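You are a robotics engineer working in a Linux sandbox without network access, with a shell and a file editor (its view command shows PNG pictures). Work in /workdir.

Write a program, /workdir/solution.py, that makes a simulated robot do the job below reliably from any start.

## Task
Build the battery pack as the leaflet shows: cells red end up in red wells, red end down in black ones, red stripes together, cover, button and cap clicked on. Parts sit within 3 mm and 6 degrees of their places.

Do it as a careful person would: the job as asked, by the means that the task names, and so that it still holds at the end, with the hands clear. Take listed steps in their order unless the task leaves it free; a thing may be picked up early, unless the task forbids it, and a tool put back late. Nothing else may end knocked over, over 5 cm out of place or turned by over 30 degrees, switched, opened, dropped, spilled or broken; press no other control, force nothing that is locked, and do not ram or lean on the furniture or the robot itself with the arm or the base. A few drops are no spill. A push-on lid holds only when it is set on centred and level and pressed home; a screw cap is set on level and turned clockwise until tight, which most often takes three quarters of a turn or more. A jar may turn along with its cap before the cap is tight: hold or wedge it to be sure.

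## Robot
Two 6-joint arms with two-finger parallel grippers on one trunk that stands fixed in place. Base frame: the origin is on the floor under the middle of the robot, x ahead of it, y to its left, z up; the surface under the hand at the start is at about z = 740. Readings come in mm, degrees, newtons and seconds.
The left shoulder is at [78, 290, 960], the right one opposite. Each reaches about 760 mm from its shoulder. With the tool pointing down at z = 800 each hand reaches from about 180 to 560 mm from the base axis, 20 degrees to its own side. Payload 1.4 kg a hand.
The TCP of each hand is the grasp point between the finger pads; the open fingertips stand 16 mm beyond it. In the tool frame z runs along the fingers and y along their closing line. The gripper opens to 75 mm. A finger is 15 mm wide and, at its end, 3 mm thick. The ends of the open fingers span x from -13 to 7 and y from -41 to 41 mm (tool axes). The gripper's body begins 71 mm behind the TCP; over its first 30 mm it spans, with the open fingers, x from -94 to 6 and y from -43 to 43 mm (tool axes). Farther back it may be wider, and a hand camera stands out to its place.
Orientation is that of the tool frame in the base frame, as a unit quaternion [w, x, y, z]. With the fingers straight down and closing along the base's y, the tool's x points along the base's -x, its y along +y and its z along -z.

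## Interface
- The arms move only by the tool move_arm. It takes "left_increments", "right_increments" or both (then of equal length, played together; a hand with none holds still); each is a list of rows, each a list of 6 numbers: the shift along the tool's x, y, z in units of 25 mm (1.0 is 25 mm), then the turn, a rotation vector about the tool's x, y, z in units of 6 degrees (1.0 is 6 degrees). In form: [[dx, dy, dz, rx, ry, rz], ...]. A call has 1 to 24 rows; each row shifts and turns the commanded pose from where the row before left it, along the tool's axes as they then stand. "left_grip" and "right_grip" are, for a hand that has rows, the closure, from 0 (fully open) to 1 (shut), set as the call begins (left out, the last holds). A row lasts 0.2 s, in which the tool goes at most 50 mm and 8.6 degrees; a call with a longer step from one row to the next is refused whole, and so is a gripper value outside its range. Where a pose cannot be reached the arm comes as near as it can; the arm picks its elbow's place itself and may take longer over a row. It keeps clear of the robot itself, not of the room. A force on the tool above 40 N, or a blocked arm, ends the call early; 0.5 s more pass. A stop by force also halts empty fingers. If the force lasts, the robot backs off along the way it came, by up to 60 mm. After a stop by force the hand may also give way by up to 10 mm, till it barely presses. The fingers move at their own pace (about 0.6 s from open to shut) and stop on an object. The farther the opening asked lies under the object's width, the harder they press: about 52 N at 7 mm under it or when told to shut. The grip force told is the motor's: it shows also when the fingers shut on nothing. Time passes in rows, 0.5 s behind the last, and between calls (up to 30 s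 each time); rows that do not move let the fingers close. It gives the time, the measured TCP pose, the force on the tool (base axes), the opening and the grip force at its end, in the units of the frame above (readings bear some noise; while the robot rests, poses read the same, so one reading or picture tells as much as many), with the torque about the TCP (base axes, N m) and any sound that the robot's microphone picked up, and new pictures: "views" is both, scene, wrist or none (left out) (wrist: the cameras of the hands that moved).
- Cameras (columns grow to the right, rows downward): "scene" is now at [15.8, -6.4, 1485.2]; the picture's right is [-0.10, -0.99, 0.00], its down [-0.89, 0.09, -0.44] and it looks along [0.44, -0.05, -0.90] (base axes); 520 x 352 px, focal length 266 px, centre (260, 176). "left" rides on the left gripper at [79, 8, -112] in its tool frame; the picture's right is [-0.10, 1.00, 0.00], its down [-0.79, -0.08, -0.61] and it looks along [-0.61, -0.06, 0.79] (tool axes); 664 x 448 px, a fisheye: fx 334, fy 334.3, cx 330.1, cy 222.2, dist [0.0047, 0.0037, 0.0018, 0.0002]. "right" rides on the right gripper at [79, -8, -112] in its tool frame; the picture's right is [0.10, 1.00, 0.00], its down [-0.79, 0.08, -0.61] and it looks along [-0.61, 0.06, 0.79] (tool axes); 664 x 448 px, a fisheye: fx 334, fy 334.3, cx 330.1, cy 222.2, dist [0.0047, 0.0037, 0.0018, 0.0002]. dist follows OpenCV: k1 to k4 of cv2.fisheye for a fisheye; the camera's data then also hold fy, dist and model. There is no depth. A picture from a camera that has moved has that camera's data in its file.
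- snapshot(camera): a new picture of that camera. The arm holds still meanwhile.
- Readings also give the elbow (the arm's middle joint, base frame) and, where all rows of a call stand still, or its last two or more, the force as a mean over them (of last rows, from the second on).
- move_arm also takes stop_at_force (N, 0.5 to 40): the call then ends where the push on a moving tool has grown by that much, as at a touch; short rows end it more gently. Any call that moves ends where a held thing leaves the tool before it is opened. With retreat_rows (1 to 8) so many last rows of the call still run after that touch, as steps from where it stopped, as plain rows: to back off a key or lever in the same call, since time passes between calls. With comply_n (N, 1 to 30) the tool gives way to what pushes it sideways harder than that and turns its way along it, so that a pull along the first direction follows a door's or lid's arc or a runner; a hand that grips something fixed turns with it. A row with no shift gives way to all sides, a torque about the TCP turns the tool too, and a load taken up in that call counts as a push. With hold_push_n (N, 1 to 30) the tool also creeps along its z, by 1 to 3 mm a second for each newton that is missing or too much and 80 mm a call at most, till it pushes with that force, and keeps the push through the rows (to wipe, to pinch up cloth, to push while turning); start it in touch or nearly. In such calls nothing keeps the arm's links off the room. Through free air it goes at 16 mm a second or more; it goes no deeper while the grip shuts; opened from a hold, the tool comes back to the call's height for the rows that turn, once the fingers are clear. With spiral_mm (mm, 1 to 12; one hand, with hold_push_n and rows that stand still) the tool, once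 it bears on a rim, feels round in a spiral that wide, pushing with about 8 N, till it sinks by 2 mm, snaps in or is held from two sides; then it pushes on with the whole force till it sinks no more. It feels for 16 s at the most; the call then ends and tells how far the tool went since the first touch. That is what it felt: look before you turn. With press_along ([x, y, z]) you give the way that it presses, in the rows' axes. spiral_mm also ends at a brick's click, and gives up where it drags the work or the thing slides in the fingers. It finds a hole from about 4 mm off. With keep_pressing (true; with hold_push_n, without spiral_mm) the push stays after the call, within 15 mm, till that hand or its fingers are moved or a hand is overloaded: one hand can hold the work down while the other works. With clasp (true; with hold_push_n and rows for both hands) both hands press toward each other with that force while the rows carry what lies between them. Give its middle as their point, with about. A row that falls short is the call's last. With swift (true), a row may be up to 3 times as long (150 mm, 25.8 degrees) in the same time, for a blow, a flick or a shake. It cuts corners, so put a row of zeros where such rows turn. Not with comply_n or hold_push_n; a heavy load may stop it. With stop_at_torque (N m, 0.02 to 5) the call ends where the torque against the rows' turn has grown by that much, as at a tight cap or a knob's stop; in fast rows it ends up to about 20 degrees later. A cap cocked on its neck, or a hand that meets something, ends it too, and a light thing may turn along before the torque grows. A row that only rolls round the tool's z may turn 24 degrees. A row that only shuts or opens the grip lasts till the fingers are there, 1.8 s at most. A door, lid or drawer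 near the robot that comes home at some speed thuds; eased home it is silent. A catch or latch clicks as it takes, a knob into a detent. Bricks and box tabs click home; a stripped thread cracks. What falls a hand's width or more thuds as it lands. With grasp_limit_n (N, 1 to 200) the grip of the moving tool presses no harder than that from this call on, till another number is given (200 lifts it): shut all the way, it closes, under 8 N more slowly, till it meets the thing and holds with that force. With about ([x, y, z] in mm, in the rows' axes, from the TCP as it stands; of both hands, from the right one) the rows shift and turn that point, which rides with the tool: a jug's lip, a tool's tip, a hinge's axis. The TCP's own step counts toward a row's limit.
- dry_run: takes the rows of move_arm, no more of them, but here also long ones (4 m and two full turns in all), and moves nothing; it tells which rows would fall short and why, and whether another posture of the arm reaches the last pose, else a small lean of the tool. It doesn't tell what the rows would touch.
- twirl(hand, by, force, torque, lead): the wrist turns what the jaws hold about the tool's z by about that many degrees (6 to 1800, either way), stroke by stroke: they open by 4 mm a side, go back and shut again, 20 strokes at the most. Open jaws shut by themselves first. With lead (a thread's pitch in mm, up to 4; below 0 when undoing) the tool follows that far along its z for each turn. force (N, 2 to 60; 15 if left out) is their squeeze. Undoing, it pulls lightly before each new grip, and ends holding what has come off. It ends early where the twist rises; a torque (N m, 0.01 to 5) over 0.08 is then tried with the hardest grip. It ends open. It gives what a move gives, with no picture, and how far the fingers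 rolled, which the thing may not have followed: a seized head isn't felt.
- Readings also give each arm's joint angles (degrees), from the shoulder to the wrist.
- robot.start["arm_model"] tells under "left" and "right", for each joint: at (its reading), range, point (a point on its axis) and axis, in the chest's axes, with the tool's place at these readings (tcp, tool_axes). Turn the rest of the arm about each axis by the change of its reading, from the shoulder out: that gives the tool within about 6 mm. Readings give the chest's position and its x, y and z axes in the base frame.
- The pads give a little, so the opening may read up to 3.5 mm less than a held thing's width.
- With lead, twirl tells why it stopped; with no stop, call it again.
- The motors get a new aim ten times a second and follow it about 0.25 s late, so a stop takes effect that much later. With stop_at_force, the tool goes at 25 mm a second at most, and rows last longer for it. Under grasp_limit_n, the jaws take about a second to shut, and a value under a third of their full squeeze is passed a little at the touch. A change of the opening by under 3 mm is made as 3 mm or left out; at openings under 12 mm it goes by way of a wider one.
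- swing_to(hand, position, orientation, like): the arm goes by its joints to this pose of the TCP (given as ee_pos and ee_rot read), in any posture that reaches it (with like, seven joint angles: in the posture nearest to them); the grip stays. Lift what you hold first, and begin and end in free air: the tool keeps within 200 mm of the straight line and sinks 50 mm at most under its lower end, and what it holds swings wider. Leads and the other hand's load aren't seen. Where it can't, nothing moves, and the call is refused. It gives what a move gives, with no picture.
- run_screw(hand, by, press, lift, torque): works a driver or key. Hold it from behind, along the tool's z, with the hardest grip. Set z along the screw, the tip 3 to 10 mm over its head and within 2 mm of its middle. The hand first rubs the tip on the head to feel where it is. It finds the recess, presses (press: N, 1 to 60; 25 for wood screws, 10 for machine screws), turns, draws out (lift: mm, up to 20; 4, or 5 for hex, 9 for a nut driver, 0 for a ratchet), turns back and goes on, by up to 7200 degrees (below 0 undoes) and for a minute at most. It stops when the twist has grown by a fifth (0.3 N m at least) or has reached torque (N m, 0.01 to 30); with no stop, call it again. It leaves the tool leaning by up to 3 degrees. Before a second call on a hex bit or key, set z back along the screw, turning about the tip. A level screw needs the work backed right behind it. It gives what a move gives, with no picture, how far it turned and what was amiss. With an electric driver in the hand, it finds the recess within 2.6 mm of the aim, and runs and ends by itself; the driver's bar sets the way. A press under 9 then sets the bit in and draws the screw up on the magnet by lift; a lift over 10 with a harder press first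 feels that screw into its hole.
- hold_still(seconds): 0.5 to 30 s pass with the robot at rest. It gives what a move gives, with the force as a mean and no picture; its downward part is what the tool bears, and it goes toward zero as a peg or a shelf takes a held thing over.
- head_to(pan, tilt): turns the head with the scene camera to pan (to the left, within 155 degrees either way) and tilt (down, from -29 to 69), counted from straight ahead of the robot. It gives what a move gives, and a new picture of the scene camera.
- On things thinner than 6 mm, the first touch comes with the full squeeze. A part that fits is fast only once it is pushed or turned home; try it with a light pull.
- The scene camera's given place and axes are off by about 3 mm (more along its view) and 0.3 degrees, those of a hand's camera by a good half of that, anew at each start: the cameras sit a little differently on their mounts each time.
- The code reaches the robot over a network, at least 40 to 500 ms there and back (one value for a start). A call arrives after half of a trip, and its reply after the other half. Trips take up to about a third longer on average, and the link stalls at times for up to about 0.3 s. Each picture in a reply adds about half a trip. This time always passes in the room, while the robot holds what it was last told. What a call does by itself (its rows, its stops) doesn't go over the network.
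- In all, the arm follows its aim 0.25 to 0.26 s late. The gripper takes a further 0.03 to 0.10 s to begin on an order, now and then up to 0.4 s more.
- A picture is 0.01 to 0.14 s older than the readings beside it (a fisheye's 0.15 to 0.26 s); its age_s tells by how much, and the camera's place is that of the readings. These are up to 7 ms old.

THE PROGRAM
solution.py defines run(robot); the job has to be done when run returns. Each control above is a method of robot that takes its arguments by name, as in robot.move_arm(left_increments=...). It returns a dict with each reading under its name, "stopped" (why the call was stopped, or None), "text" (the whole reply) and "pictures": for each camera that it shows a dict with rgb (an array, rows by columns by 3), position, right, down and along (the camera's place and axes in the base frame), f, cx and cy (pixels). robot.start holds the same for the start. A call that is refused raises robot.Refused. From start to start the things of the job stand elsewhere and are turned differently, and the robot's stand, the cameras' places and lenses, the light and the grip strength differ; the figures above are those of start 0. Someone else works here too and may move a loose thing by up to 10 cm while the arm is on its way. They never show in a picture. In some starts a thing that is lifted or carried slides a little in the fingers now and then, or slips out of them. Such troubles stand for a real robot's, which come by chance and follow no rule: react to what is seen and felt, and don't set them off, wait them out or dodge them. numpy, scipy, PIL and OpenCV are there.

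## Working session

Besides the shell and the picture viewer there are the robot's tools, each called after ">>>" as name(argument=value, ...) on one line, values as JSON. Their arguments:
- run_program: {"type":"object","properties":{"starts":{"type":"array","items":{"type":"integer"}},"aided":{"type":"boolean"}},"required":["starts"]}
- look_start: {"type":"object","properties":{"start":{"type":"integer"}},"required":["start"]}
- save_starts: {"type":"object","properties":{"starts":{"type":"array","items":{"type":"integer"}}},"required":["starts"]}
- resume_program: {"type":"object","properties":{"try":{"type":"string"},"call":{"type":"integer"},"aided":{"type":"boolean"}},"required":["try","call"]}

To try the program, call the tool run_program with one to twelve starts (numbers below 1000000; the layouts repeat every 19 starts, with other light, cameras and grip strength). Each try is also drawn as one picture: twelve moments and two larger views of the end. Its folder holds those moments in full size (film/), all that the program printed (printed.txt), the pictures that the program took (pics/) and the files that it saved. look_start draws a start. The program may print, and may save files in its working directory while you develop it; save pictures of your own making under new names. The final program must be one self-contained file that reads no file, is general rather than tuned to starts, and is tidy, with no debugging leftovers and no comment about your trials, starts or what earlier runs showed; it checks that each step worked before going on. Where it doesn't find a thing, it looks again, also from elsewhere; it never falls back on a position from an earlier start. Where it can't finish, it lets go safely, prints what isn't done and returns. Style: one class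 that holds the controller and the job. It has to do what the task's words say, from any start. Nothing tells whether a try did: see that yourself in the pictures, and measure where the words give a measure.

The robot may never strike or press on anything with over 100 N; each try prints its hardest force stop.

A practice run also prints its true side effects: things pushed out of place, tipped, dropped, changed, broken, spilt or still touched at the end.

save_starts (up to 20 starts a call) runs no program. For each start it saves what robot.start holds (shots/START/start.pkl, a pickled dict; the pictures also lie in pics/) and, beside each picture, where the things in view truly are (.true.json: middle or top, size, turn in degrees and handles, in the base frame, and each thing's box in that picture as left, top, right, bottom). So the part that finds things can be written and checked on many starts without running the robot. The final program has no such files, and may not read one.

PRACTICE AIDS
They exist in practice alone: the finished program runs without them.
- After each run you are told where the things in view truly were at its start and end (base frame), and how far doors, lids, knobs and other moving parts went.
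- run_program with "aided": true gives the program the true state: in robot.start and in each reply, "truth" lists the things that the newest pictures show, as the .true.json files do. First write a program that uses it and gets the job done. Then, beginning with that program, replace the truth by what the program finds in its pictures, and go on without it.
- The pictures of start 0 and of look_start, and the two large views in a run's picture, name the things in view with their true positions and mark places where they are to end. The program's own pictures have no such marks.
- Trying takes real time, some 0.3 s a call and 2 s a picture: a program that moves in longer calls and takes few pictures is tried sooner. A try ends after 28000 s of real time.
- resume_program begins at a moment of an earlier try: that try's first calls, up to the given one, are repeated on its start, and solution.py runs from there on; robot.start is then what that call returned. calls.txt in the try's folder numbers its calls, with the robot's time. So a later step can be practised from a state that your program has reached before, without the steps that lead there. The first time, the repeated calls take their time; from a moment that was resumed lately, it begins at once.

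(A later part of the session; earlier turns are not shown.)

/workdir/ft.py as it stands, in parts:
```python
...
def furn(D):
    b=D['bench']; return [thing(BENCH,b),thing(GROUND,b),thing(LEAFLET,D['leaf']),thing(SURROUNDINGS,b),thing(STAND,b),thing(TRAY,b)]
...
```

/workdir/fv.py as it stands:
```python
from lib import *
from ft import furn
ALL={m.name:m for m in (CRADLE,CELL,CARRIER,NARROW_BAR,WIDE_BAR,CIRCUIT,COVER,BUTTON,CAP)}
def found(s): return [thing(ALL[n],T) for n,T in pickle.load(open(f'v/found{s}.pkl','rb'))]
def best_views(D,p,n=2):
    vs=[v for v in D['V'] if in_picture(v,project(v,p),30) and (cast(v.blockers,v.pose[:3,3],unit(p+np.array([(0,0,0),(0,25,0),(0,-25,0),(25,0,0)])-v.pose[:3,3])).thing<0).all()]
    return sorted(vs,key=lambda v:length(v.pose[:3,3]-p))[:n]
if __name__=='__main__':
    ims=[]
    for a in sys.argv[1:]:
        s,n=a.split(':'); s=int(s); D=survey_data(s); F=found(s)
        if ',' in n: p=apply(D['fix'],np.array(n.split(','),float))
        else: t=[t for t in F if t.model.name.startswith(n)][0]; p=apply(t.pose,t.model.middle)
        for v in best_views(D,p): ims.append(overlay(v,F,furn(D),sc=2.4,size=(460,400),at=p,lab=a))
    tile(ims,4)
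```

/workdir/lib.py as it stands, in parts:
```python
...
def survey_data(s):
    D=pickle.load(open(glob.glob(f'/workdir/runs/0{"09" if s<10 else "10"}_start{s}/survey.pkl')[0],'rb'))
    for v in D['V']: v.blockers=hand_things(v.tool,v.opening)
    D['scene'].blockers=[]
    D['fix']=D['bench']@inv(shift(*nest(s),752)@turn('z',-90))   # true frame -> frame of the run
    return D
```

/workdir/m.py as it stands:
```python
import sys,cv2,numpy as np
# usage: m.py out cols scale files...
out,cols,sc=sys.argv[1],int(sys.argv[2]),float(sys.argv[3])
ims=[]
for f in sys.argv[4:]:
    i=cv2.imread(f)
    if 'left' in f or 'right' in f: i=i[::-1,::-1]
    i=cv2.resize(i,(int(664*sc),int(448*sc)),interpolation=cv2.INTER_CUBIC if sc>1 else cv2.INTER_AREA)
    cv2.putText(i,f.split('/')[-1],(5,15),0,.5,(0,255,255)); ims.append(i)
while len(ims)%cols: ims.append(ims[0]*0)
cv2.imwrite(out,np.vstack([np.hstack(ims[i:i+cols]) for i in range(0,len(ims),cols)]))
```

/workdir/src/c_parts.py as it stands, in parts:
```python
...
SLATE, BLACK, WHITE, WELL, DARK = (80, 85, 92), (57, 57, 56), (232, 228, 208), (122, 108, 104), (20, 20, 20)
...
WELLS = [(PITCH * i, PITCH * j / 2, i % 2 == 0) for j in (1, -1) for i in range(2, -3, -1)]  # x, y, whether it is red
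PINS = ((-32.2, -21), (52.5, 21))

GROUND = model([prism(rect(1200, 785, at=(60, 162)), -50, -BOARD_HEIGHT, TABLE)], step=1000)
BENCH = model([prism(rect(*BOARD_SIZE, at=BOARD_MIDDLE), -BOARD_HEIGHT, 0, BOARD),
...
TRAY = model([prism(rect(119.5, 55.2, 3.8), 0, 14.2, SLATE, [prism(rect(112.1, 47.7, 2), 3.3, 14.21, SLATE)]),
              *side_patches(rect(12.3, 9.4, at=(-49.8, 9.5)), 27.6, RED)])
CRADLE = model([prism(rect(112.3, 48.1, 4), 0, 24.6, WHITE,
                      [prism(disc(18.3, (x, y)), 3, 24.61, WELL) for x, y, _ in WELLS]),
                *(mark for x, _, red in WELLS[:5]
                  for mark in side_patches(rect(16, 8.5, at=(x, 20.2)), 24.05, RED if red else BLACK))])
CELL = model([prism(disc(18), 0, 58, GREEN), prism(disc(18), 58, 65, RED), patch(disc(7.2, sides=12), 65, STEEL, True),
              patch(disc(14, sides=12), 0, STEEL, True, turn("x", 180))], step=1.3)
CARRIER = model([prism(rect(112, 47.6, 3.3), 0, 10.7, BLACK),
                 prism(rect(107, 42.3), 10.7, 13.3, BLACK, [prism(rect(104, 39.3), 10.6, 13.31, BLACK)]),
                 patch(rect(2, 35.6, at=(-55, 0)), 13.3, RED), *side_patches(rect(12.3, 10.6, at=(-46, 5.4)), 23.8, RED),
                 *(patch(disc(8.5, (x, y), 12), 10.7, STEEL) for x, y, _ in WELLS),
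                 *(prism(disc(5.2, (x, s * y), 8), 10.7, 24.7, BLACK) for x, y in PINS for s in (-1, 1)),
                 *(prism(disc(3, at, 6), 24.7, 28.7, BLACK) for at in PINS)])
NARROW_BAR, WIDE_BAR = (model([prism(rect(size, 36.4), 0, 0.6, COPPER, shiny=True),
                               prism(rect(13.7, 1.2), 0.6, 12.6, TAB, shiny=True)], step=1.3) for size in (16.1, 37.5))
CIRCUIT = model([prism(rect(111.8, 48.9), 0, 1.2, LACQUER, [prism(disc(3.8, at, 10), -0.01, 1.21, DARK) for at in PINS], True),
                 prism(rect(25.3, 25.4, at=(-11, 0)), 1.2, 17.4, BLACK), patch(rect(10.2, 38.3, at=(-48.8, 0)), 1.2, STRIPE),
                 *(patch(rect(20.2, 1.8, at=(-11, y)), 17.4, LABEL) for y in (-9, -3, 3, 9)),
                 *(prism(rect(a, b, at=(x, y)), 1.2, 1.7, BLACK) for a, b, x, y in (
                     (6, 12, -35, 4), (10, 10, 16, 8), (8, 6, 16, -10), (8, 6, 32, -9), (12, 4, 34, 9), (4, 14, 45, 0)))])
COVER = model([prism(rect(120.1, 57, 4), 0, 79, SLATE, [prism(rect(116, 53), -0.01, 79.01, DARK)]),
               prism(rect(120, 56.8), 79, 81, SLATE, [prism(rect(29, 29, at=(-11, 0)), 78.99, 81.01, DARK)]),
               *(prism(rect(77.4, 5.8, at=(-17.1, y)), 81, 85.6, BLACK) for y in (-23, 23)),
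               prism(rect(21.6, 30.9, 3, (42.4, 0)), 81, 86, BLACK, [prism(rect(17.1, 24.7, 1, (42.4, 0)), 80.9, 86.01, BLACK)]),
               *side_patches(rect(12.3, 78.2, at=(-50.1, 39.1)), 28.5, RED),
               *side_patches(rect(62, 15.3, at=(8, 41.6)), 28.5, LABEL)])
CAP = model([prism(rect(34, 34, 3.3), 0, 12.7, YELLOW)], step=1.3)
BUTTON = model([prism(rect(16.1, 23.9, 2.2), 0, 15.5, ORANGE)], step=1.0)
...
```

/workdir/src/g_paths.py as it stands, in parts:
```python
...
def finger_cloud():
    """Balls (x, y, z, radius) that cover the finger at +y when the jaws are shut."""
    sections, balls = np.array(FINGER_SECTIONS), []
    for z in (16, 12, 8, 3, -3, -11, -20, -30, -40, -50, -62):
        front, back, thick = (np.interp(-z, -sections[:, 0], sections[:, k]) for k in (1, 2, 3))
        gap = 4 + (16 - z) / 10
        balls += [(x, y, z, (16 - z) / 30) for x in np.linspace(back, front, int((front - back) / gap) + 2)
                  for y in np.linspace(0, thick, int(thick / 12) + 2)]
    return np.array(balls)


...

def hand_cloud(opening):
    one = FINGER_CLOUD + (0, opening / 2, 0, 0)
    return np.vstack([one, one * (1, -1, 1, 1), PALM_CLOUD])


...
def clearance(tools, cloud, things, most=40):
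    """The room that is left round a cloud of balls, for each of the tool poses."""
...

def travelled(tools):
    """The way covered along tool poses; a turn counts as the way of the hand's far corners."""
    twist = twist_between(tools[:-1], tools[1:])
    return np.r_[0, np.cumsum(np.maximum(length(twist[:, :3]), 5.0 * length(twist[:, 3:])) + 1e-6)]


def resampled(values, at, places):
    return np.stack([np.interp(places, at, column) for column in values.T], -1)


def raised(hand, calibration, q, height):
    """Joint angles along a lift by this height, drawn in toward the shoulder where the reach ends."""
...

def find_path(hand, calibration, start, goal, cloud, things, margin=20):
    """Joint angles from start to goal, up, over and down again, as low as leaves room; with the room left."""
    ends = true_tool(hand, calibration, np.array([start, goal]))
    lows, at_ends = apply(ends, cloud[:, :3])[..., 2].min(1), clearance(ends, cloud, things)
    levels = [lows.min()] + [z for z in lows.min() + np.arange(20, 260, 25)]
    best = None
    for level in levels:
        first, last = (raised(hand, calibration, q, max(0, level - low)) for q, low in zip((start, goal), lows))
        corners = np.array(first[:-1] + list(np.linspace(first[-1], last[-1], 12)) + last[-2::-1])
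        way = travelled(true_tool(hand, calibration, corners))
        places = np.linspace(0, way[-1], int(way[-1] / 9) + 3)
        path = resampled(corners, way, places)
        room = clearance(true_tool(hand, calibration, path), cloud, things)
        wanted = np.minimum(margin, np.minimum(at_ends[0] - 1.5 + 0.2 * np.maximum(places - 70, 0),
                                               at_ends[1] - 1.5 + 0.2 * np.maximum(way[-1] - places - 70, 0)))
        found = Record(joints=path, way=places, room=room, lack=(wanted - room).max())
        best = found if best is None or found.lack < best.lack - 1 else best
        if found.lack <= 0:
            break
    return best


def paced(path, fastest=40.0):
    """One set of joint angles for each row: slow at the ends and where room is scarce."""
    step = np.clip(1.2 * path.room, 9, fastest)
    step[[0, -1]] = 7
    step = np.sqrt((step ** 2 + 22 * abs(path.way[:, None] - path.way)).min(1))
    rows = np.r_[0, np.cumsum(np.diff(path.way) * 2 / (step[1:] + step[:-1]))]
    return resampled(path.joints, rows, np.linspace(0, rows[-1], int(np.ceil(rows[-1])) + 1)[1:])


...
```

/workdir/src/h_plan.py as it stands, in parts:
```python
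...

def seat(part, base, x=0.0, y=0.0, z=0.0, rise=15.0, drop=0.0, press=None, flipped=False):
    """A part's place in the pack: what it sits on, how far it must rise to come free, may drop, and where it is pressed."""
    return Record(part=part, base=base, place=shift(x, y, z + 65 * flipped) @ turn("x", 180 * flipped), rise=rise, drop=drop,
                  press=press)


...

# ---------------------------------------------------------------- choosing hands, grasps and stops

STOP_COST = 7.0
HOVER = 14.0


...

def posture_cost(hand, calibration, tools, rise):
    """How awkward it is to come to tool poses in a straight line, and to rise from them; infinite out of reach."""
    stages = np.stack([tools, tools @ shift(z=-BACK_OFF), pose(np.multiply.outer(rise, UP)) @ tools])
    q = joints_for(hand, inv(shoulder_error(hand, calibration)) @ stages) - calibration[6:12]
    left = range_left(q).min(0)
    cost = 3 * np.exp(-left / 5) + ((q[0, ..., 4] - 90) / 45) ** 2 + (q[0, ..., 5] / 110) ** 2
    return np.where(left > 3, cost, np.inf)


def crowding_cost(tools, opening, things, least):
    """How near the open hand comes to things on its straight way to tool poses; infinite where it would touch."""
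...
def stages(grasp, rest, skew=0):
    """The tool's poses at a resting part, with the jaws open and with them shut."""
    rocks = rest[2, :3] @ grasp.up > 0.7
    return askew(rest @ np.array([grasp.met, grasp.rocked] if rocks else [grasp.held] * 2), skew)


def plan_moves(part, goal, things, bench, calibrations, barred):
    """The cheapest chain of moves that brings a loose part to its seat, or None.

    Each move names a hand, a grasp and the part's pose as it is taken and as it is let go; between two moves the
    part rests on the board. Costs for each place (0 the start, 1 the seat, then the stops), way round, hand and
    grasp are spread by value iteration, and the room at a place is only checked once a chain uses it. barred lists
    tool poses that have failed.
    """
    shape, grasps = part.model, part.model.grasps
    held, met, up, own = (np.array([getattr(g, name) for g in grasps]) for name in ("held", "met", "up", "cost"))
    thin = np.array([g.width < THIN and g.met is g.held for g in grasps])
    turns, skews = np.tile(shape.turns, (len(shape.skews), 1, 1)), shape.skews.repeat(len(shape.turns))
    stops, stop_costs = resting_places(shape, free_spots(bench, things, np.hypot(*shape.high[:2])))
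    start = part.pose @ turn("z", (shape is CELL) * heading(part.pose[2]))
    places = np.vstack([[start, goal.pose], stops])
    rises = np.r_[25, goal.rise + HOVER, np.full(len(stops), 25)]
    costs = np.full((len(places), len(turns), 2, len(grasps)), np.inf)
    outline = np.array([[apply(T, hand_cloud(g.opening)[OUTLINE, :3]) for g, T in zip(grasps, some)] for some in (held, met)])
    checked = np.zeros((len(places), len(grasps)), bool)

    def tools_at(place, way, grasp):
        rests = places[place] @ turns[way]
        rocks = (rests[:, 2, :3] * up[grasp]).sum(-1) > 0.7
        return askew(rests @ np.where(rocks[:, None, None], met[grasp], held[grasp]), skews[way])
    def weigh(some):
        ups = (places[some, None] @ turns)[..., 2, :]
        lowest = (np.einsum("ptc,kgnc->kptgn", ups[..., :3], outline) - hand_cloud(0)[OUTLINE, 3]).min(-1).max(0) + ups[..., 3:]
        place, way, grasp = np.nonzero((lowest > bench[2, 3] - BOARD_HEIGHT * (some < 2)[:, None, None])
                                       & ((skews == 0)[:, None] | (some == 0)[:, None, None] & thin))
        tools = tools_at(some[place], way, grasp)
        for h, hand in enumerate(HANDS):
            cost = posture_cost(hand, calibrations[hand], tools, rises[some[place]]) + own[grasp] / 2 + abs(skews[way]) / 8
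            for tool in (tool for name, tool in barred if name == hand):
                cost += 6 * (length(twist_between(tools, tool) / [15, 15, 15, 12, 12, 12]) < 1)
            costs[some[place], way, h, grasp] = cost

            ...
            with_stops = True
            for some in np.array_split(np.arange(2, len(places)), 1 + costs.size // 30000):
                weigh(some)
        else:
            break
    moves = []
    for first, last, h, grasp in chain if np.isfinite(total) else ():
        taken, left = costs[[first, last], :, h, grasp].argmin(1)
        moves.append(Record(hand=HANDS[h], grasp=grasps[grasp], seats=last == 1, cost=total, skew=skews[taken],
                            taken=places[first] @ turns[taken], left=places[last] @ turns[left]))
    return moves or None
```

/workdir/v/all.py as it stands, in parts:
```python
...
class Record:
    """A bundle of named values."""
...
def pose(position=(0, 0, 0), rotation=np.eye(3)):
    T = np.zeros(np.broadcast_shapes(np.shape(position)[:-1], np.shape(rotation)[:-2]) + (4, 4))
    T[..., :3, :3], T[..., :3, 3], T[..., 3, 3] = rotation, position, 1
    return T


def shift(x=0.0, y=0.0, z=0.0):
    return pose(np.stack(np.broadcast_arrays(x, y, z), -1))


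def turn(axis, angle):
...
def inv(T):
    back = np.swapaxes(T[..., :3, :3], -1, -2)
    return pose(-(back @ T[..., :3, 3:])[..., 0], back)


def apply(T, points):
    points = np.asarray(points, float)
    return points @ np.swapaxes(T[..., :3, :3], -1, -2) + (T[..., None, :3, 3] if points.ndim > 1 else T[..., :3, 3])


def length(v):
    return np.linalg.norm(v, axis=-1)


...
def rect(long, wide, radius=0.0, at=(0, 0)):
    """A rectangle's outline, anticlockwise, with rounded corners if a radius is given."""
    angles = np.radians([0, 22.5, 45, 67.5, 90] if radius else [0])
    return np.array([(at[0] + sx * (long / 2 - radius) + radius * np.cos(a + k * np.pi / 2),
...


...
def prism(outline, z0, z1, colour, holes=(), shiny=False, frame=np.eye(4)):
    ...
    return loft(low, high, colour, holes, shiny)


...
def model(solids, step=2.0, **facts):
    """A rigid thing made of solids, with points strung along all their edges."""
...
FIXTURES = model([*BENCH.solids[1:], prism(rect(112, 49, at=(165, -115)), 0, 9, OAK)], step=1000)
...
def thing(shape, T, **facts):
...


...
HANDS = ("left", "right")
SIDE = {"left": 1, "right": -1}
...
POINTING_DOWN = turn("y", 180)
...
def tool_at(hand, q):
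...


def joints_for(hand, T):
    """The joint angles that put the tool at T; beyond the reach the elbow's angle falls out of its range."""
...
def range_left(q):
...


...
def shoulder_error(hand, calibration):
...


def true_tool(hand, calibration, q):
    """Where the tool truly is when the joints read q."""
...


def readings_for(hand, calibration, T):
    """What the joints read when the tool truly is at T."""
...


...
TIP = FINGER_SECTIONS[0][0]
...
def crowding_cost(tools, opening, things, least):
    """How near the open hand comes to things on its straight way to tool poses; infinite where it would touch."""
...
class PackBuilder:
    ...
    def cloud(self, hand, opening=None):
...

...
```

View /workdir/v/a.png

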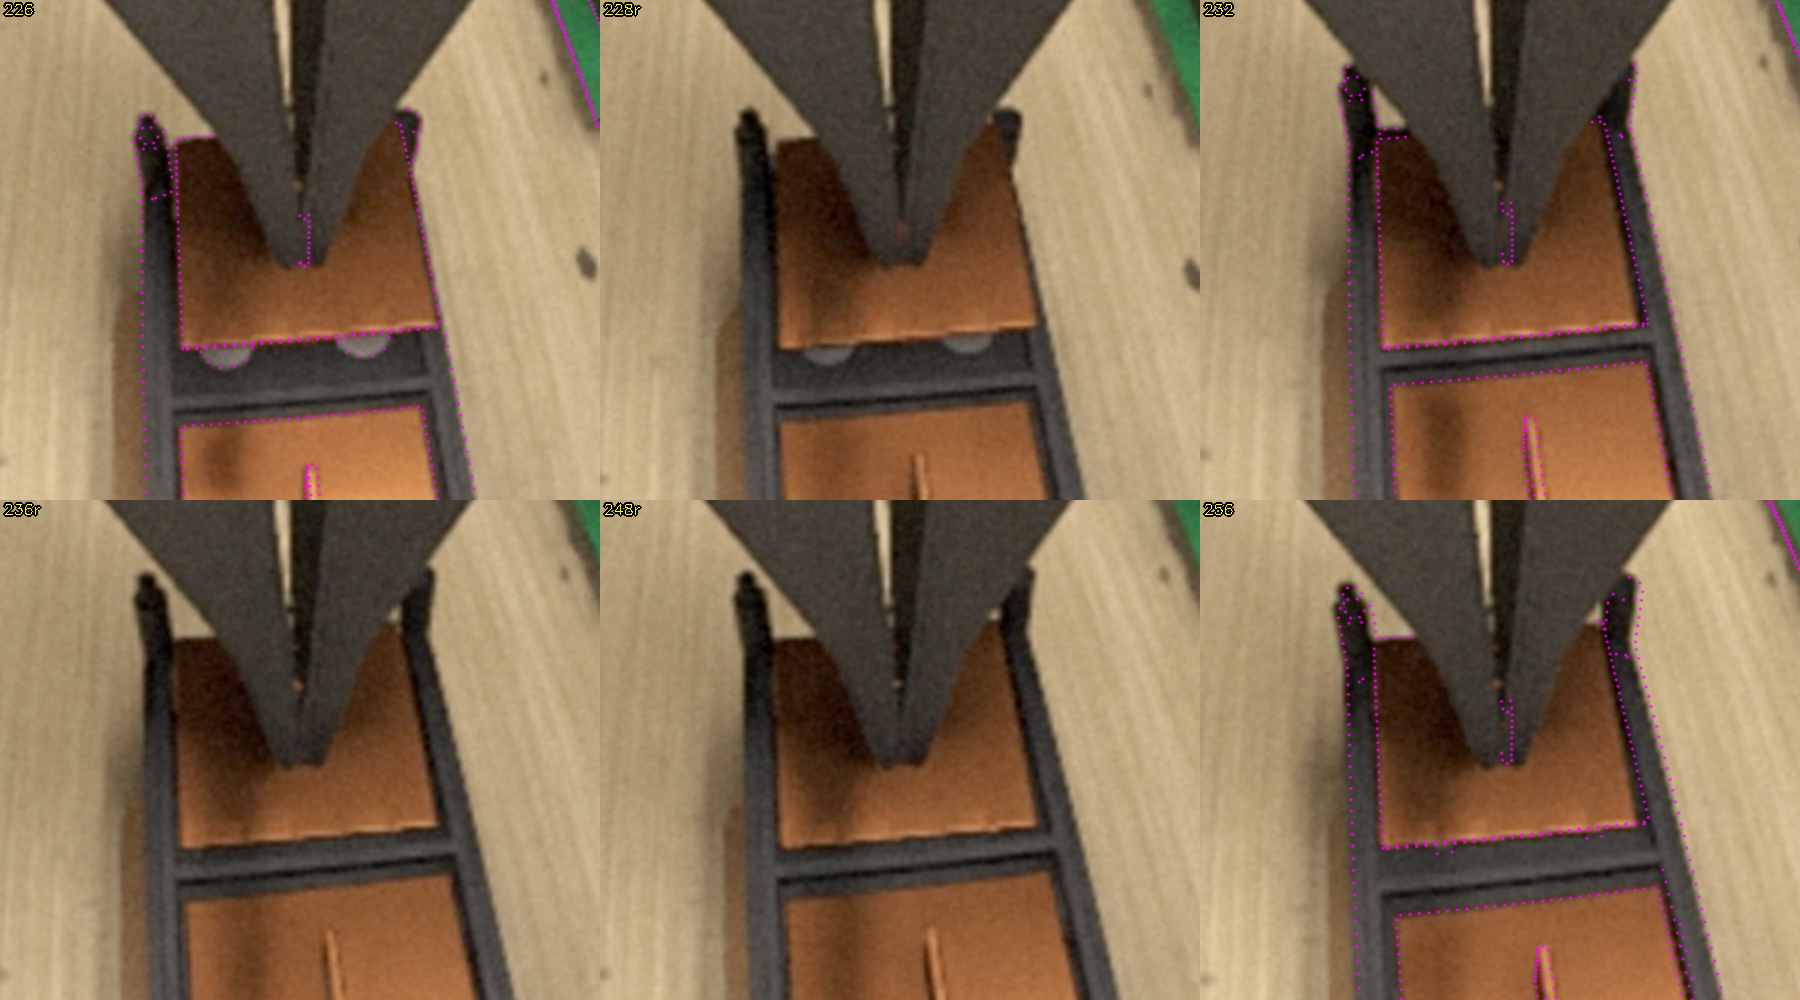

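```bash
cd /workdir && cp -r src src_v1 && python - <<'E'
import re
def sub(f,a,b,n=1):
    s=open(f).read(); assert s.count(a)>=1,(f,a); assert n==0 or s.count(a)==n,(f,a,s.count(a)); open(f,'w').write(s.replace(a,b))
# carrier pockets
sub('src/c_parts.py','''                 prism(rect(107, 42.3), 10.7, 13.3, BLACK, [prism(rect(104, 39.3), 10.6, 13.31, BLACK)]),''',
'''                 prism(rect(107, 42.3), 10.7, 13.3, BLACK,
                       [prism(rect(size + 2.8, 39.3, at=(x, 0)), 10.6, 13.31, BLACK) for x, size in POCKETS]),''')
sub('src/c_parts.py','''PINS = ((-32.2, -21), (52.5, 21))
''','''PINS = ((-32.2, -21), (52.5, 21))
POCKETS = ((-43, 16.1), (-10.75, 37.5), (32.25, 37.5))  # x of each bus bar, and its length
''')
# finger cloud and body
sub('src/g_paths.py','''        front, back, thick = (np.interp(-z, -sections[:, 0], sections[:, k]) for k in (1, 2, 3))
''','''        front, back, thick = (np.interp(-z, -sections[:, 0], sections[:, k]) for k in (1, 2, 3))
        back = min(back, 2 - 0.98 * (16 - z))
''')
sub('src/g_paths.py','''def travelled(tools):''','''def body_room(hand, q, opening):
    """How far the hand is from where the robot would stop it short of its shelf or of the arm's foot."""
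    tool, room = tool_at(hand, q), np.inf
    for x, y, with_jaws, z, radius in BODY_BALLS:
        for side in (-1, 1):
            ball = tool[..., :3, 3] + tool[..., :3, :3] @ (x, 0, z) + side * np.asarray(y + with_jaws * opening / 2)[..., None] * tool[..., :3, 1]
            shelf = length(np.maximum(abs(ball) - (150, 421, 853), 0))
            foot = length(ball[..., :2] - (59, 300 * SIDE[hand])) - 50
            room = np.minimum(room, np.minimum(shelf, foot) - radius)
    return room


def travelled(tools):''')
sub('src/g_paths.py','''def hand_cloud(opening):''','''BODY_BALLS = ((88, 6, 0, -125, 26), (6, 4, 1, 10, 15), (-10, -2, 1, -20, 34), (-2, 16, 1, -55, 26),
              (-87, 19, 1, -58, 22), (-51, 10, 1, -51, 31))  # x, y, whether it moves with the jaws, z, radius


def hand_cloud(opening):''')
s=open('src/g_paths.py').read()
a=s.index('def find_path'); b=s.index('def paced')
s=s[:a]+'''def find_path(hand, calibration, start, goal, cloud, opening, things, lowest, margin=20):
    """Joint angles from start to goal, up, over and down again, as low as leaves room; with the room left."""
    def room_at(q):
        return np.minimum(clearance(true_tool(hand, calibration, q), cloud, things), body_room(hand, q, opening) + margin - 8)

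    ends = true_tool(hand, calibration, np.array([start, goal]))
    lows, at_ends = apply(ends, cloud[:, :3])[..., 2].min(1), room_at(np.array([start, goal]))
    lowest = np.clip(lowest, lows.min(), lows.min() + length(ends[1, :2, 3] - ends[0, :2, 3]) / 2)
    best = None
    for level in lowest + np.r_[0, 20:260:25]:
        first, last = (raised(hand, calibration, q, max(0, level - low)) for q, low in zip((start, goal), lows))
        corners = np.array(first[:-1] + list(np.linspace(first[-1], last[-1], 12)) + last[-2::-1])
        way = travelled(true_tool(hand, calibration, corners))
        places = np.linspace(0, way[-1], int(way[-1] / 9) + 3)
        path = resampled(corners, way, places)
        room = room_at(path)
        wanted = np.minimum(margin, np.minimum(at_ends[0] - 1.5 + 0.2 * np.maximum(places - 70, 0),
                                               at_ends[1] - 1.5 + 0.2 * np.maximum(way[-1] - places - 70, 0)))
        found = Record(joints=path, way=places, room=room, lack=(wanted - room).max())
        best = found if best is None or found.lack < best.lack - 1 else best
        if found.lack <= 0:
            break
    return best


'''+s[b:]
open('src/g_paths.py','w').write(s)
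# planner
sub('src/h_plan.py','''def posture_cost(hand, calibration, tools, rise):''','''def posture_cost(hand, calibration, tools, opening, rise):''')
sub('src/h_plan.py','''    q = joints_for(hand, inv(shoulder_error(hand, calibration)) @ stages) - calibration[6:12]
    left = range_left(q).min(0)
    cost = 3 * np.exp(-left / 5) + ((q[0, ..., 4] - 90) / 45) ** 2 + (q[0, ..., 5] / 110) ** 2
    return np.where(left > 3, cost, np.inf)
''','''    q = joints_for(hand, inv(shoulder_error(hand, calibration)) @ stages) - calibration[6:12]
    left, room = range_left(q).min(0), np.full(len(tools), -np.inf)
    fine = left > 3
    room[fine] = body_room(hand, readings_for(hand, calibration, stages[:, fine]), np.broadcast_to(opening, len(tools))[fine]).min(0)
    cost = 3 * np.exp(-left / 5) + ((q[0, :, 4] - 90) / 45) ** 2 + (q[0, :, 5] / 110) ** 2
    return np.where(room > -8, cost + 8 * np.exp(-room.clip(-8) / 7), np.inf)
''')
sub('src/h_plan.py','''def plan_moves(part, goal, things, bench, calibrations, barred):''','''def plan_moves(part, lift, goal, things, bench, calibrations, barred):''')
sub('src/h_plan.py','''    held, met, up, own = (np.array([getattr(g, name) for g in grasps]) for name in ("held", "met", "up", "cost"))''',
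'''    held, met, up, own, openings = (np.array([getattr(g, name) for g in grasps])
                                    for name in ("held", "met", "up", "cost", "opening"))''')
sub('src/h_plan.py','''rises = np.r_[25, goal.rise + HOVER, np.full(len(stops), 25)]''','''rises = np.r_[lift, goal.rise + HOVER, np.full(len(stops), LIFT)]''')
sub('src/h_plan.py','''            cost = posture_cost(hand, calibrations[hand], tools, rises[some[place]]) + own[grasp] / 2 + abs(skews[way]) / 8
''','''            cost = posture_cost(hand, calibrations[hand], tools, openings[grasp], rises[some[place]])
            cost += own[grasp] / 2 + abs(skews[way]) / 8
''')
sub('src/h_plan.py','''HOVER = 14.0
''','''LIFT, HOVER = 25.0, 14.0  # how far a part is lifted from its rest, and held over the mouth of its seat
''')
sub('src/h_plan.py','''seats=last == 1, cost=total, skew=skews[taken],
                            taken=places[first] @ turns[taken], left=places[last] @ turns[left]))''','''seats=last == 1, cost=total, skew=skews[taken],
                            lift=rises[first], taken=places[first] @ turns[taken], left=places[last] @ turns[left]))''')
s=open('src/h_plan.py').read()
a=s.index('def seat(part'); b=s.index('# ---------------------------------------------------------------- choosing hands')
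s=s[:a]+'''def seat(part, base, x=0.0, y=0.0, z=0.0, rise=15.0, drop=0.0, aside=0.0, press=None, flipped=False):
    """A part's place in the pack and what it sits on.

    The seat's mouth lies `rise` above that place, and the part is let go `drop` above it. It comes down to the
    mouth `aside` along the pack, clear of the posts. A part that clicks on is pressed at the point `press`.
    """
    return Record(part=part, base=base, place=shift(x, y, z + 65 * flipped) @ turn("x", 180 * flipped), rise=rise, drop=drop,
                  aside=aside, press=press)


TRAY_SEAT = seat(TRAY, None)
SEATS = [seat(CRADLE, TRAY, z=2.9, rise=11.3),
         *(seat(CELL, CRADLE, x, y, 4.8, rise=22.7, drop=13, flipped=not red) for x, y, red in WELLS),
         seat(CARRIER, CRADLE, z=61.6, rise=8.2),
         *(seat(bar, CARRIER, x, z=72.3, rise=2.6, aside=aside)
           for bar, (x, _), aside in zip((NARROW_BAR, WIDE_BAR, WIDE_BAR), POCKETS, (-4, 4, -4))),
         seat(CIRCUIT, CARRIER, z=86.3, rise=4),
         seat(COVER, TRAY, z=15.2, rise=76, press=(14, 0, 81)),
         seat(BUTTON, COVER, 42.4, z=97.2, rise=5, press=(0, 0, 15.5)),
         seat(CAP, COVER, -11, z=96.7, rise=10, press=(0, 0, 12.7))]


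'''+s[b:]
open('src/h_plan.py','w').write(s)
E
cat pt.py; cat par.sh
```

```text
from fv import *
if __name__=='__main__':
  for s in map(int,sys.argv[1:]):
    D=survey_data(s); loose=found(s); b=D['bench']; fur=furn(D)+[thing(FIXTURES,b)]; pack=[]; cal={h:D['arms'][h][0] for h in HANDS}; out=[]; t0=time.time(); tm=0
    for st in SEATS:
        T=b@st.place; c=[t for t in loose if t.model is st.part]
        part=min(c,key=lambda t:angle_between(t.pose[:3,2],T[:3,2])//45*1000+length(t.pose[:3,3]-T[:3,3]))
        t1=time.time(); loose.remove(part)
        plan=plan_moves(part,Record(pose=shift(z=st.drop)@T,rise=st.rise-st.drop),fur+pack+loose,b,cal,[]); tm=max(tm,time.time()-t1)
        pack.append(thing(st.part,T))
        def d(m):
            a,z=(angle_between(stages(m.grasp,P)[0][:3,2],-UP) for P in (m.taken,m.left))
            return m.hand[0]+('%.0f'%z if abs(a-z)<5 else '%.0f>%.0f'%(a,z))+('w%.0f'%m.grasp.width if st.part in (COVER,CRADLE,CARRIER) and m.grasp.width not in (48,47.6,57) else '')+('s%d'%m.skew if m.skew else '')
        out.append((st.part.name[:3]+':' if st.part is not CELL else '')+('NONE' if plan is None else '+'.join(map(d,plan))+('(%.0f)'%plan[0].cost if plan[0].cost>7 else '')))
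    print(s,'%.0fs max %.1f'%(time.time()-t0,tm),' '.join(out),flush=True)
#!/bin/bash
# par.sh script args... : splits the args over two processes
export OMP_NUM_THREADS=1 OPENBLAS_NUM_THREADS=1; s=$1; shift; a=("$@"); h=$(( (${#a[@]}+1)/2 ))
python $s ${a[@]:0:$h} > v/o1.txt 2>&1 & python $s ${a[@]:$h} > v/o2.txt 2>&1; wait; cat v/o1.txt v/o2.txt
```

```bash
cd /workdir && sed -i 's/plan_moves(part,Record/plan_moves(part,LIFT,Record/' pt.py && time ./par.sh pt.py $(seq 0 18)
```

```text
0 4s max 0.8 cra:l15 r0 r15 r15 r15 l15 l15 l15 l15 l15 l15 con:r0w5 nar:r0 wid:r15(8) wid:r0(8) cir:r0 cov:r0 but:r0 cap:r0
1 4s max 1.6 cra:NONE l15 l15 l0 l0 l0 l15 l15 l15 l15 l15 con:r0w5 nar:r15 wid:r15 wid:r15(7) cir:l15 cov:r25>65w34+r15(13) but:r15 cap:r15
2 6s max 1.3 cra:l15 l30 l30 l15 l15 l15 l15 l15 l15 l15 l15 con:l30w5+l15(17) nar:r15+l15(17) wid:r30+l15(18) wid:r0+l30(17) cir:l15 cov:r73>50w2+l60>30(22) but:r35 cap:r45(7)
3 6s max 1.8 cra:l15 r15 l15 l15 l15 l15 l15 l15 l15 l15 l15 con:r0w5(7) nar:r15(8) wid:r15(7) wid:r15(8) cir:l15 cov:r70>15w14+r15(12) but:r0+r15(12) cap:r15
4 3s max 0.6 cra:r0 r0 l15 l15 l15 l15 r15 l15 l15 l15 l15 con:r0 nar:r0s-16(9) wid:r15s16(10) wid:r0(7) cir:r0 cov:r0 but:r30(8) cap:r0
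5 5s max 1.4 cra:l15 l15 l15 l15 l15 l15 l15 l15 l15 l15 l15 con:r0w5(10) nar:r0+l0(16) wid:l30(8) wid:r30(9) cir:l15 cov:r25>65w34+l0(14) but:r35 cap:r30
6 5s max 1.6 cra:l0 l15 l15 l15 l0 l0 l15 l15 l15 l15 l15 con:r30w5(7) nar:r0s-16+l0(19) wid:r15s16+l15(21) wid:r43>30(9) cir:l15 cov:r45w34+l15(11) but:l30 cap:l30
7 2s max 0.2 cra:l0 r15 l15 l15 l15 l15 l15 l15 l15 l15 l37>55(7) con:r0w5(9) nar:r30s32(13) wid:r15(8) wid:r30(12) cir:l15 cov:r15 but:r15 cap:r15
8 5s max 1.9 cra:l0 l15 l0 l0 l0 l0 l15 l15 l15 l15 l15 con:r11>0w5 nar:r15(7) wid:r15(8) wid:r0(7) cir:l0 cov:l60>30w14+r15(14) but:r15 cap:r15
9 4s max 1.5 cra:l20w49(8) r30 r30 l30 r30 l30 r30 l30 l30 l30 l30 con:r30 nar:r30s-32(14) wid:r15(9) wid:r30(9) cir:r30 cov:r35>55w34+r30(16) but:r30 cap:r30
10 5s max 0.9 cra:l0 l0 l0 l0 l0 l0 l0 l15 l15 l15 l15 con:r15(8) nar:r30s-16(11) wid:r16>45+l0(19) wid:r15(7) cir:l0 cov:r15 but:l15 cap:r30
11 4s max 1.6 cra:l20w49 r30 r15 l30 l30 r30 l30 l30 l30 l30 l15+l35>55(23) con:r15 nar:r15(7) wid:r30(9) wid:r22>15(7) cir:r15 cov:r21>65w34+r15(14) but:r15 cap:r15
12 4s max 1.2 cra:l43>35+l0(20) l0 l0 l0 l0 l0 l0 l15 l15 l15 l15 con:l0w5 nar:r30(8) wid:l15s16(11) wid:r15 cir:l0 cov:r15 but:r15 cap:r15
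13 4s max 1.7 cra:r15 l15 l15 l15 l0 l0 l15 l15 l15 l15 l15 con:r15 nar:l15(8) wid:r15(7) wid:r30(8) cir:l15 cov:r68>50w2+l45(23) but:r15 cap:r15
14 4s max 1.5 cra:l20w49 l15 l15 l15 l15 l15 l15 l15 l15 l15 l15 con:l30w5 nar:l30(9) wid:l30(8) wid:r15+l15(17) cir:l15 cov:r68>50w2+l60>30(22) but:r15+l15(13) cap:l15
15 5s max 2.0 cra:l0 l15 l15 l0 l0 l0 l15 l15 l15 l15 l15 con:l0w5(7) nar:r30(9) wid:r30s32(12) wid:r30(9) cir:l0 cov:l76>15w14+l15(12) but:r30 cap:r30
16 5s max 1.5 cra:l0 l0 l0 l0 l0 l0 l0 l15 l15 l15 l15 con:l15 nar:l0(7) wid:r0+l0(16) wid:r45>30(11) cir:l0 cov:r55>15w14+l0(12) but:l15 cap:l30
17 4s max 1.8 cra:l15 r15 r15 l30 r15 l15 r15 l15 l15 l15 l15 con:r15 nar:r15(7) wid:r15(7) wid:r0(7) cir:r15 cov:r69>15w14+r15(12) but:r15 cap:r15
18 6s max 1.9 cra:l0 l15 l0 l0 l0 l0 l15 l15 l15 l15 l0+l35>55(23) con:l15 nar:l15(7) wid:l30(8) wid:r30(9) cir:l0 cov:l61>15w14+l0(13) but:r30 cap:r19>0+l15(10)
real	0m45.033s
user	1m24.230s
sys	0m0.925s
```

```bash
cd /workdir && cat > t4.py <<'E'
from fv import *
s=1; D=survey_data(s); loose=found(s); b=D['bench']; fur=furn(D)+[thing(FIXTURES,b)]; cal={h:D['arms'][h][0] for h in HANDS}
part=[t for t in loose if t.model is CRADLE][0]; loose.remove(part); print(part.pose, apply(part.pose,rect(112,48)@np.eye(2,3)))
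for t in loose:
    if length(t.pose[:3,3]-part.pose[:3,3])<170: print(t.model.name,t.pose[:3,3])
out=[]
for k,g in enumerate(CRADLE.grasps):
  for w,T in enumerate(CRADLE.turns):
    tool=part.pose@T@g.held
    for h in HANDS:
        st=np.array([tool,tool@shift(z=-50),shift(z=25)@tool]); q=readings_for(h,cal[h],st); left=range_left(q)
        if left[0]>0 and tool[2,2]<0.1:
            out.append((body_room(h,q,g.opening)[0],k,w,h[0],body_room(h,q,g.opening),left,crowding_cost(tool[None],g.opening,fur+loose,1.5),tool[:3,3],tool[:3,2],tool[:3,0],g.width))
for o in sorted(out,key=lambda o:-o[0])[:25]: print(*o[1:])
E
python t4.py; python m.py v/a.png 1 2 shots/1/pics/*scene.png
```

```text
[[  0.    1.   -0.3 191.5]
 [ -1.    0.   -0.  375.3]
 [ -0.    0.3   1.  744.3]
 [  0.    0.    0.    1. ]] [[214.7 319.4 751.1]
 [214.3 431.4 751.1]
 [168.3 431.2 737.5]
 [168.7 319.2 737.5]]
cell [282.8 426.3 750.4]
cell [336.9 331.1 750.2]
cell [283.  331.3 815.6]
cell [336.7 381.3 815.4]
cell [283.2 281.1 750.1]
103 1 l [40.6 83.5 41. ] [ 1.6 -9.4 -0.7] [inf] [214.9 369.6 764. ] [-0.8  0.5 -0.2] [0.5 0.9 0.1] 24.6
127 0 l [40.6 83.5 41. ] [ 1.6 -9.4 -0.7] [inf] [214.9 369.6 764. ] [-0.8  0.5 -0.2] [0.5 0.9 0.1] 24.6
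120 0 r [36.4 63.9 36.7] [ 2.4 22.9 11.4] [inf] [212.  315.7 763.1] [-0.6  0.8 -0.2] [-0.8 -0.6 -0.2] 24.6
144 1 r [36.4 63.9 36.7] [ 2.4 22.9 11.4] [inf] [212.  315.7 763.1] [-0.6  0.8 -0.2] [-0.8 -0.6 -0.2] 24.6
147 1 l [18.4 53.6 18.8] [ 1.6 -9.5 -0.5] [inf] [212.8 317.8 763.3] [-0.7  0.7 -0.2] [0.7 0.7 0.2] 24.6
123 0 l [18.4 53.6 18.8] [ 1.6 -9.5 -0.5] [inf] [212.8 317.8 763.3] [-0.7  0.7 -0.2] [0.7 0.7 0.2] 24.6
118 0 r [ 6.9 31.   7.3] [24.9 29.1 29.7] [inf] [193.8 315.3 757.7] [-0.5  0.9 -0.1] [-0.8 -0.5 -0.2] 24.6
142 1 r [ 6.9 31.   7.3] [24.9 29.1 29.7] [inf] [193.8 315.3 757.7] [-0.5  0.9 -0.1] [-0.8 -0.5 -0.2] 24.6
145 1 l [ 0.8 29.6  1.2] [ 3.7 -7.1  1.7] [inf] [212.  315.7 763.1] [-0.6  0.8 -0.2] [0.8 0.6 0.2] 24.6
121 0 l [ 0.8 29.6  1.2] [ 3.7 -7.1  1.7] [inf] [212.  315.7 763.1] [-0.6  0.8 -0.2] [0.8 0.6 0.2] 24.6
121 0 r [-1.8 25.9 -1.4] [ 0.8 -2.4  0.8] [inf] [212.  315.7 763.1] [-0.6  0.8 -0.2] [0.8 0.6 0.2] 24.6
145 1 r [-1.8 25.9 -1.4] [ 0.8 -2.4  0.8] [inf] [212.  315.7 763.1] [-0.6  0.8 -0.2] [0.8 0.6 0.2] 24.6
95 0 l [-2.3 25.8 -2. ] [11.  -0.4  8.5] [inf] [186.1 435.4 761.7] [ 0.1 -0.9 -0.5] [-0.2 -0.5  0.8] 48.0
66 1 l [-2.3 25.8 -2. ] [11.  -0.4  8.5] [inf] [186.1 435.4 761.7] [ 0.1 -0.9 -0.5] [-0.2 -0.5  0.8] 48.0
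64 1 l [-4.4 21.6 -4.1] [16.   4.6 12.9] [inf] [184.1 435.  768.6] [ 0.2 -0.8 -0.6] [-0.2 -0.6  0.8] 48.0
97 0 l [-4.4 21.6 -4.1] [16.   4.6 12.9] [inf] [184.1 435.  768.6] [ 0.2 -0.8 -0.6] [-0.2 -0.6  0.8] 48.0
62 1 l [-6.7 12.  -6.2] [27.2 15.6 23.4] [inf] [183.8 432.9 769.4] [ 0.2 -0.7 -0.7] [-0.2 -0.7  0.7] 48.0
99 0 l [-6.7 12.  -6.2] [27.2 15.6 23.4] [inf] [183.8 432.9 769.4] [ 0.2 -0.7 -0.7] [-0.2 -0.7  0.7] 48.0
60 1 l [-11.1   3.4 -10.6] [37.9 25.7 33.2] [0.2] [183.2 432.1 771.4] [ 0.2 -0.6 -0.8] [-0.2 -0.8  0.5] 48.0
101 0 l [-11.1   3.4 -10.6] [37.9 25.7 33.2] [0.2] [183.2 432.1 771.4] [ 0.2 -0.6 -0.8] [-0.2 -0.8  0.5] 48.0
119 0 l [-22.   -0.2 -22. ] [ 8.1 -2.7  6.2] [inf] [193.8 315.3 757.7] [-0.5  0.9 -0.1] [0.8 0.5 0.2] 24.6
119 0 r [-22.   -3.6 -22. ] [5.1 3.4 5.1] [inf] [193.8 315.3 757.7] [-0.5  0.9 -0.1] [0.8 0.5 0.2] 24.6
143 1 l [-22.   -0.2 -22. ] [ 8.1 -2.7  6.2] [inf] [193.8 315.3 757.7] [-0.5  0.9 -0.1] [0.8 0.5 0.2] 24.6
143 1 r [-22.   -3.6 -22. ] [5.1 3.4 5.1] [inf] [193.8 315.3 757.7] [-0.5  0.9 -0.1] [0.8 0.5 0.2] 24.6
40 1 l [-22.1 -14.6 -21.7] [32.1 20.  27.9] [inf] [183.3 405.7 771.5] [ 0.2 -0.7 -0.7] [-0.2 -0.7  0.7] 48
```

View /workdir/v/a.png

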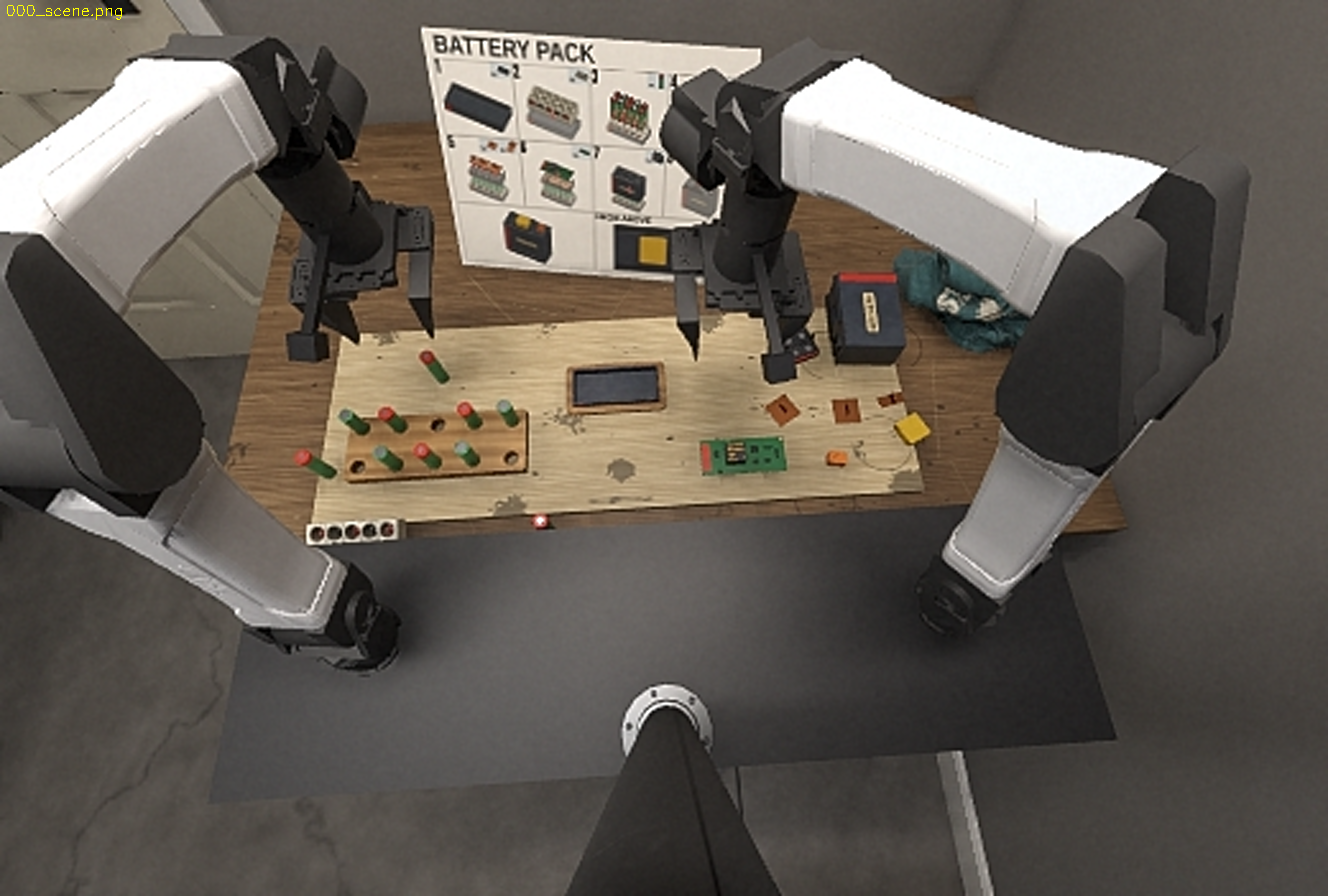

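```bash
cd /workdir && cat > t4.py <<'E'
from fv import *
s=1; D=survey_data(s); loose=found(s); b=D['bench']; fur=furn(D)+[thing(FIXTURES,b)]; cal={h:D['arms'][h][0] for h in HANDS}
part=[t for t in loose if t.model is CRADLE][0]; loose.remove(part)
sites=[('end',shift(53,y,22)@turn('z',90),6.3) for y in (-10.75,10.75)]+[('end49',shift(31.5,y,22)@turn('z',90),49.3) for y in (-10.75,10.75)]
sites+=[('side%d'%x,shift(x,20.85,22),6.4) for x in (-43,0,43)]+[('web%d'%x,shift(x,0,22),7.7) for x in (43,)]
sites+=[('diag%d'%a,shift(32.25,0,22)@turn('z',a),16.6) for a in (45,-45)]
for name,site,w in sites:
  for flip in (0,180):
    for k,T in enumerate(CRADLE.turns):
      row=[]
      for lean in (-30,-20,-10,0,10,20,30):
        tool=part.pose@T@site@turn('z',flip)@turn('y',-lean)@POINTING_DOWN@shift(z=2-TIP); h='left'
        st=np.array([tool,tool@shift(z=-50),shift(z=25)@tool]); q=readings_for(h,cal[h],st); left=range_left(q).min()
        row.append((body_room(h,q,w+10).min(),body_room(h,q,75).min(),left,(inv(part.pose)@tool)[2,0]))
      if any(r[0]>-8 and r[2]>2 for r in row): print('%-8s'%name,flip,k,tool[:2,3],'  '.join('%3.0f/%3.0f r%3.0f%s'%(*r[:3],'+' if r[3]<0 else '-') for r in row))
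E
python t4.py
```

```text
end      0 0 [165.6 322.2]  -4/ -4 r 30-  -29/-29 r 21-  -50/-50 r 12-  -54/-54 r  3+  -47/-47 r -5+  -39/-39 r-11+  -35/-35 r-31+
end      180 1 [185.8 428.3]  23/ 22 r 35-   23/ 22 r 34-   15/ 14 r 27-    2/  1 r 19+  -23/-23 r 12+  -26/-26 r  7+  -28/-29 r  3+
end      0 0 [186.3 322.3]  16/ 16 r 35-  -10/-10 r 26-  -35/-35 r 17-  -53/-53 r  8+  -54/-54 r -1+  -52/-52 r -9+  -49/-49 r-14+
end      180 1 [165.2 428.2]   3/  2 r 38-    3/  2 r 30-   -5/ -6 r 22-  -17/-18 r 16+  -28/-29 r 10+  -34/-34 r  5+  -34/-34 r  3+
end49    0 0 [165.6 343.7]  -1/ -1 r 31-  -16/-16 r 22-  -31/-31 r 13-  -34/-34 r  5+  -33/-34 r -3+  -34/-34 r-10+  -34/-34 r-14+
end49    180 1 [185.9 406.8]  22/ 21 r 35-   21/ 21 r 32-   13/ 13 r 24-    1/  0 r 16+  -23/-23 r  9+  -26/-26 r  2+  -29/-29 r -2+
end49    0 0 [186.2 343.8]  20/ 20 r 35-   -0/ -0 r 27-  -21/-21 r 18-  -33/-33 r  9+  -35/-35 r  1+  -34/-34 r -7+  -34/-34 r-14+
end49    180 1 [165.3 406.7]   1/  1 r 35-    1/  1 r 27-   -7/ -7 r 19-  -19/-19 r 12+  -30/-30 r  6+  -34/-34 r  1+  -34/-34 r -2+
side-43  180 0 [201.9 411.8]   7/ -9 r 30-   -2/-13 r 38-   -7/-23 r 29-   -9/-30 r 20+  -10/-31 r 12+  -10/-32 r  5+  -15/-34 r -0+
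side0    180 0 [202.  368.8]  -5/-26 r 36-   -7/-27 r 28-   -9/-29 r 20-  -10/-31 r 12+  -11/-33 r  6+  -12/-34 r  1+  -16/-34 r -1+
side43   180 0 [202.2 325.8]  -6/-28 r 27-  -11/-31 r 19-  -11/-31 r 12-  -12/-33 r  6+  -13/-34 r  2+  -16/-34 r  0+  -16/-34 r  2+
web43    0 1 [181.9 411.7]  -2/-22 r 31-  -13/-28 r 36-  -25/-33 r 27-  -26/-34 r 18+  -26/-34 r  9+  -26/-34 r  2+  -27/-34 r -4+
diag45   0 0 [177.7 347.7]  -4/-22 r 24-  -13/-26 r 16-  -21/-30 r  9-  -26/-34 r  3+  -28/-34 r -1+  -33/-34 r -3+  -34/-34 r-14+
diag45   180 1 [177.4 412.2]  -4/-21 r 20-  -12/-26 r 15-  -19/-28 r 10-  -26/-34 r  8+  -26/-34 r  7+  -31/-34 r -3+  -34/-34 r-21+
diag-45  0 1 [177.5 402.9]   6/ -9 r 30-   -0/-10 r 36-  -12/-13 r 27-  -31/-31 r 17+  -58/-58 r  7+  -70/-70 r -2+  -69/-69 r-12+
diag-45  180 0 [177.7 338.4]  -1/-17 r 35-  -16/-26 r 25-  -42/-42 r 16-  -57/-57 r  7+  -43/-43 r -1+  -34/-34 r -9+  -34/-34 r-13+
```

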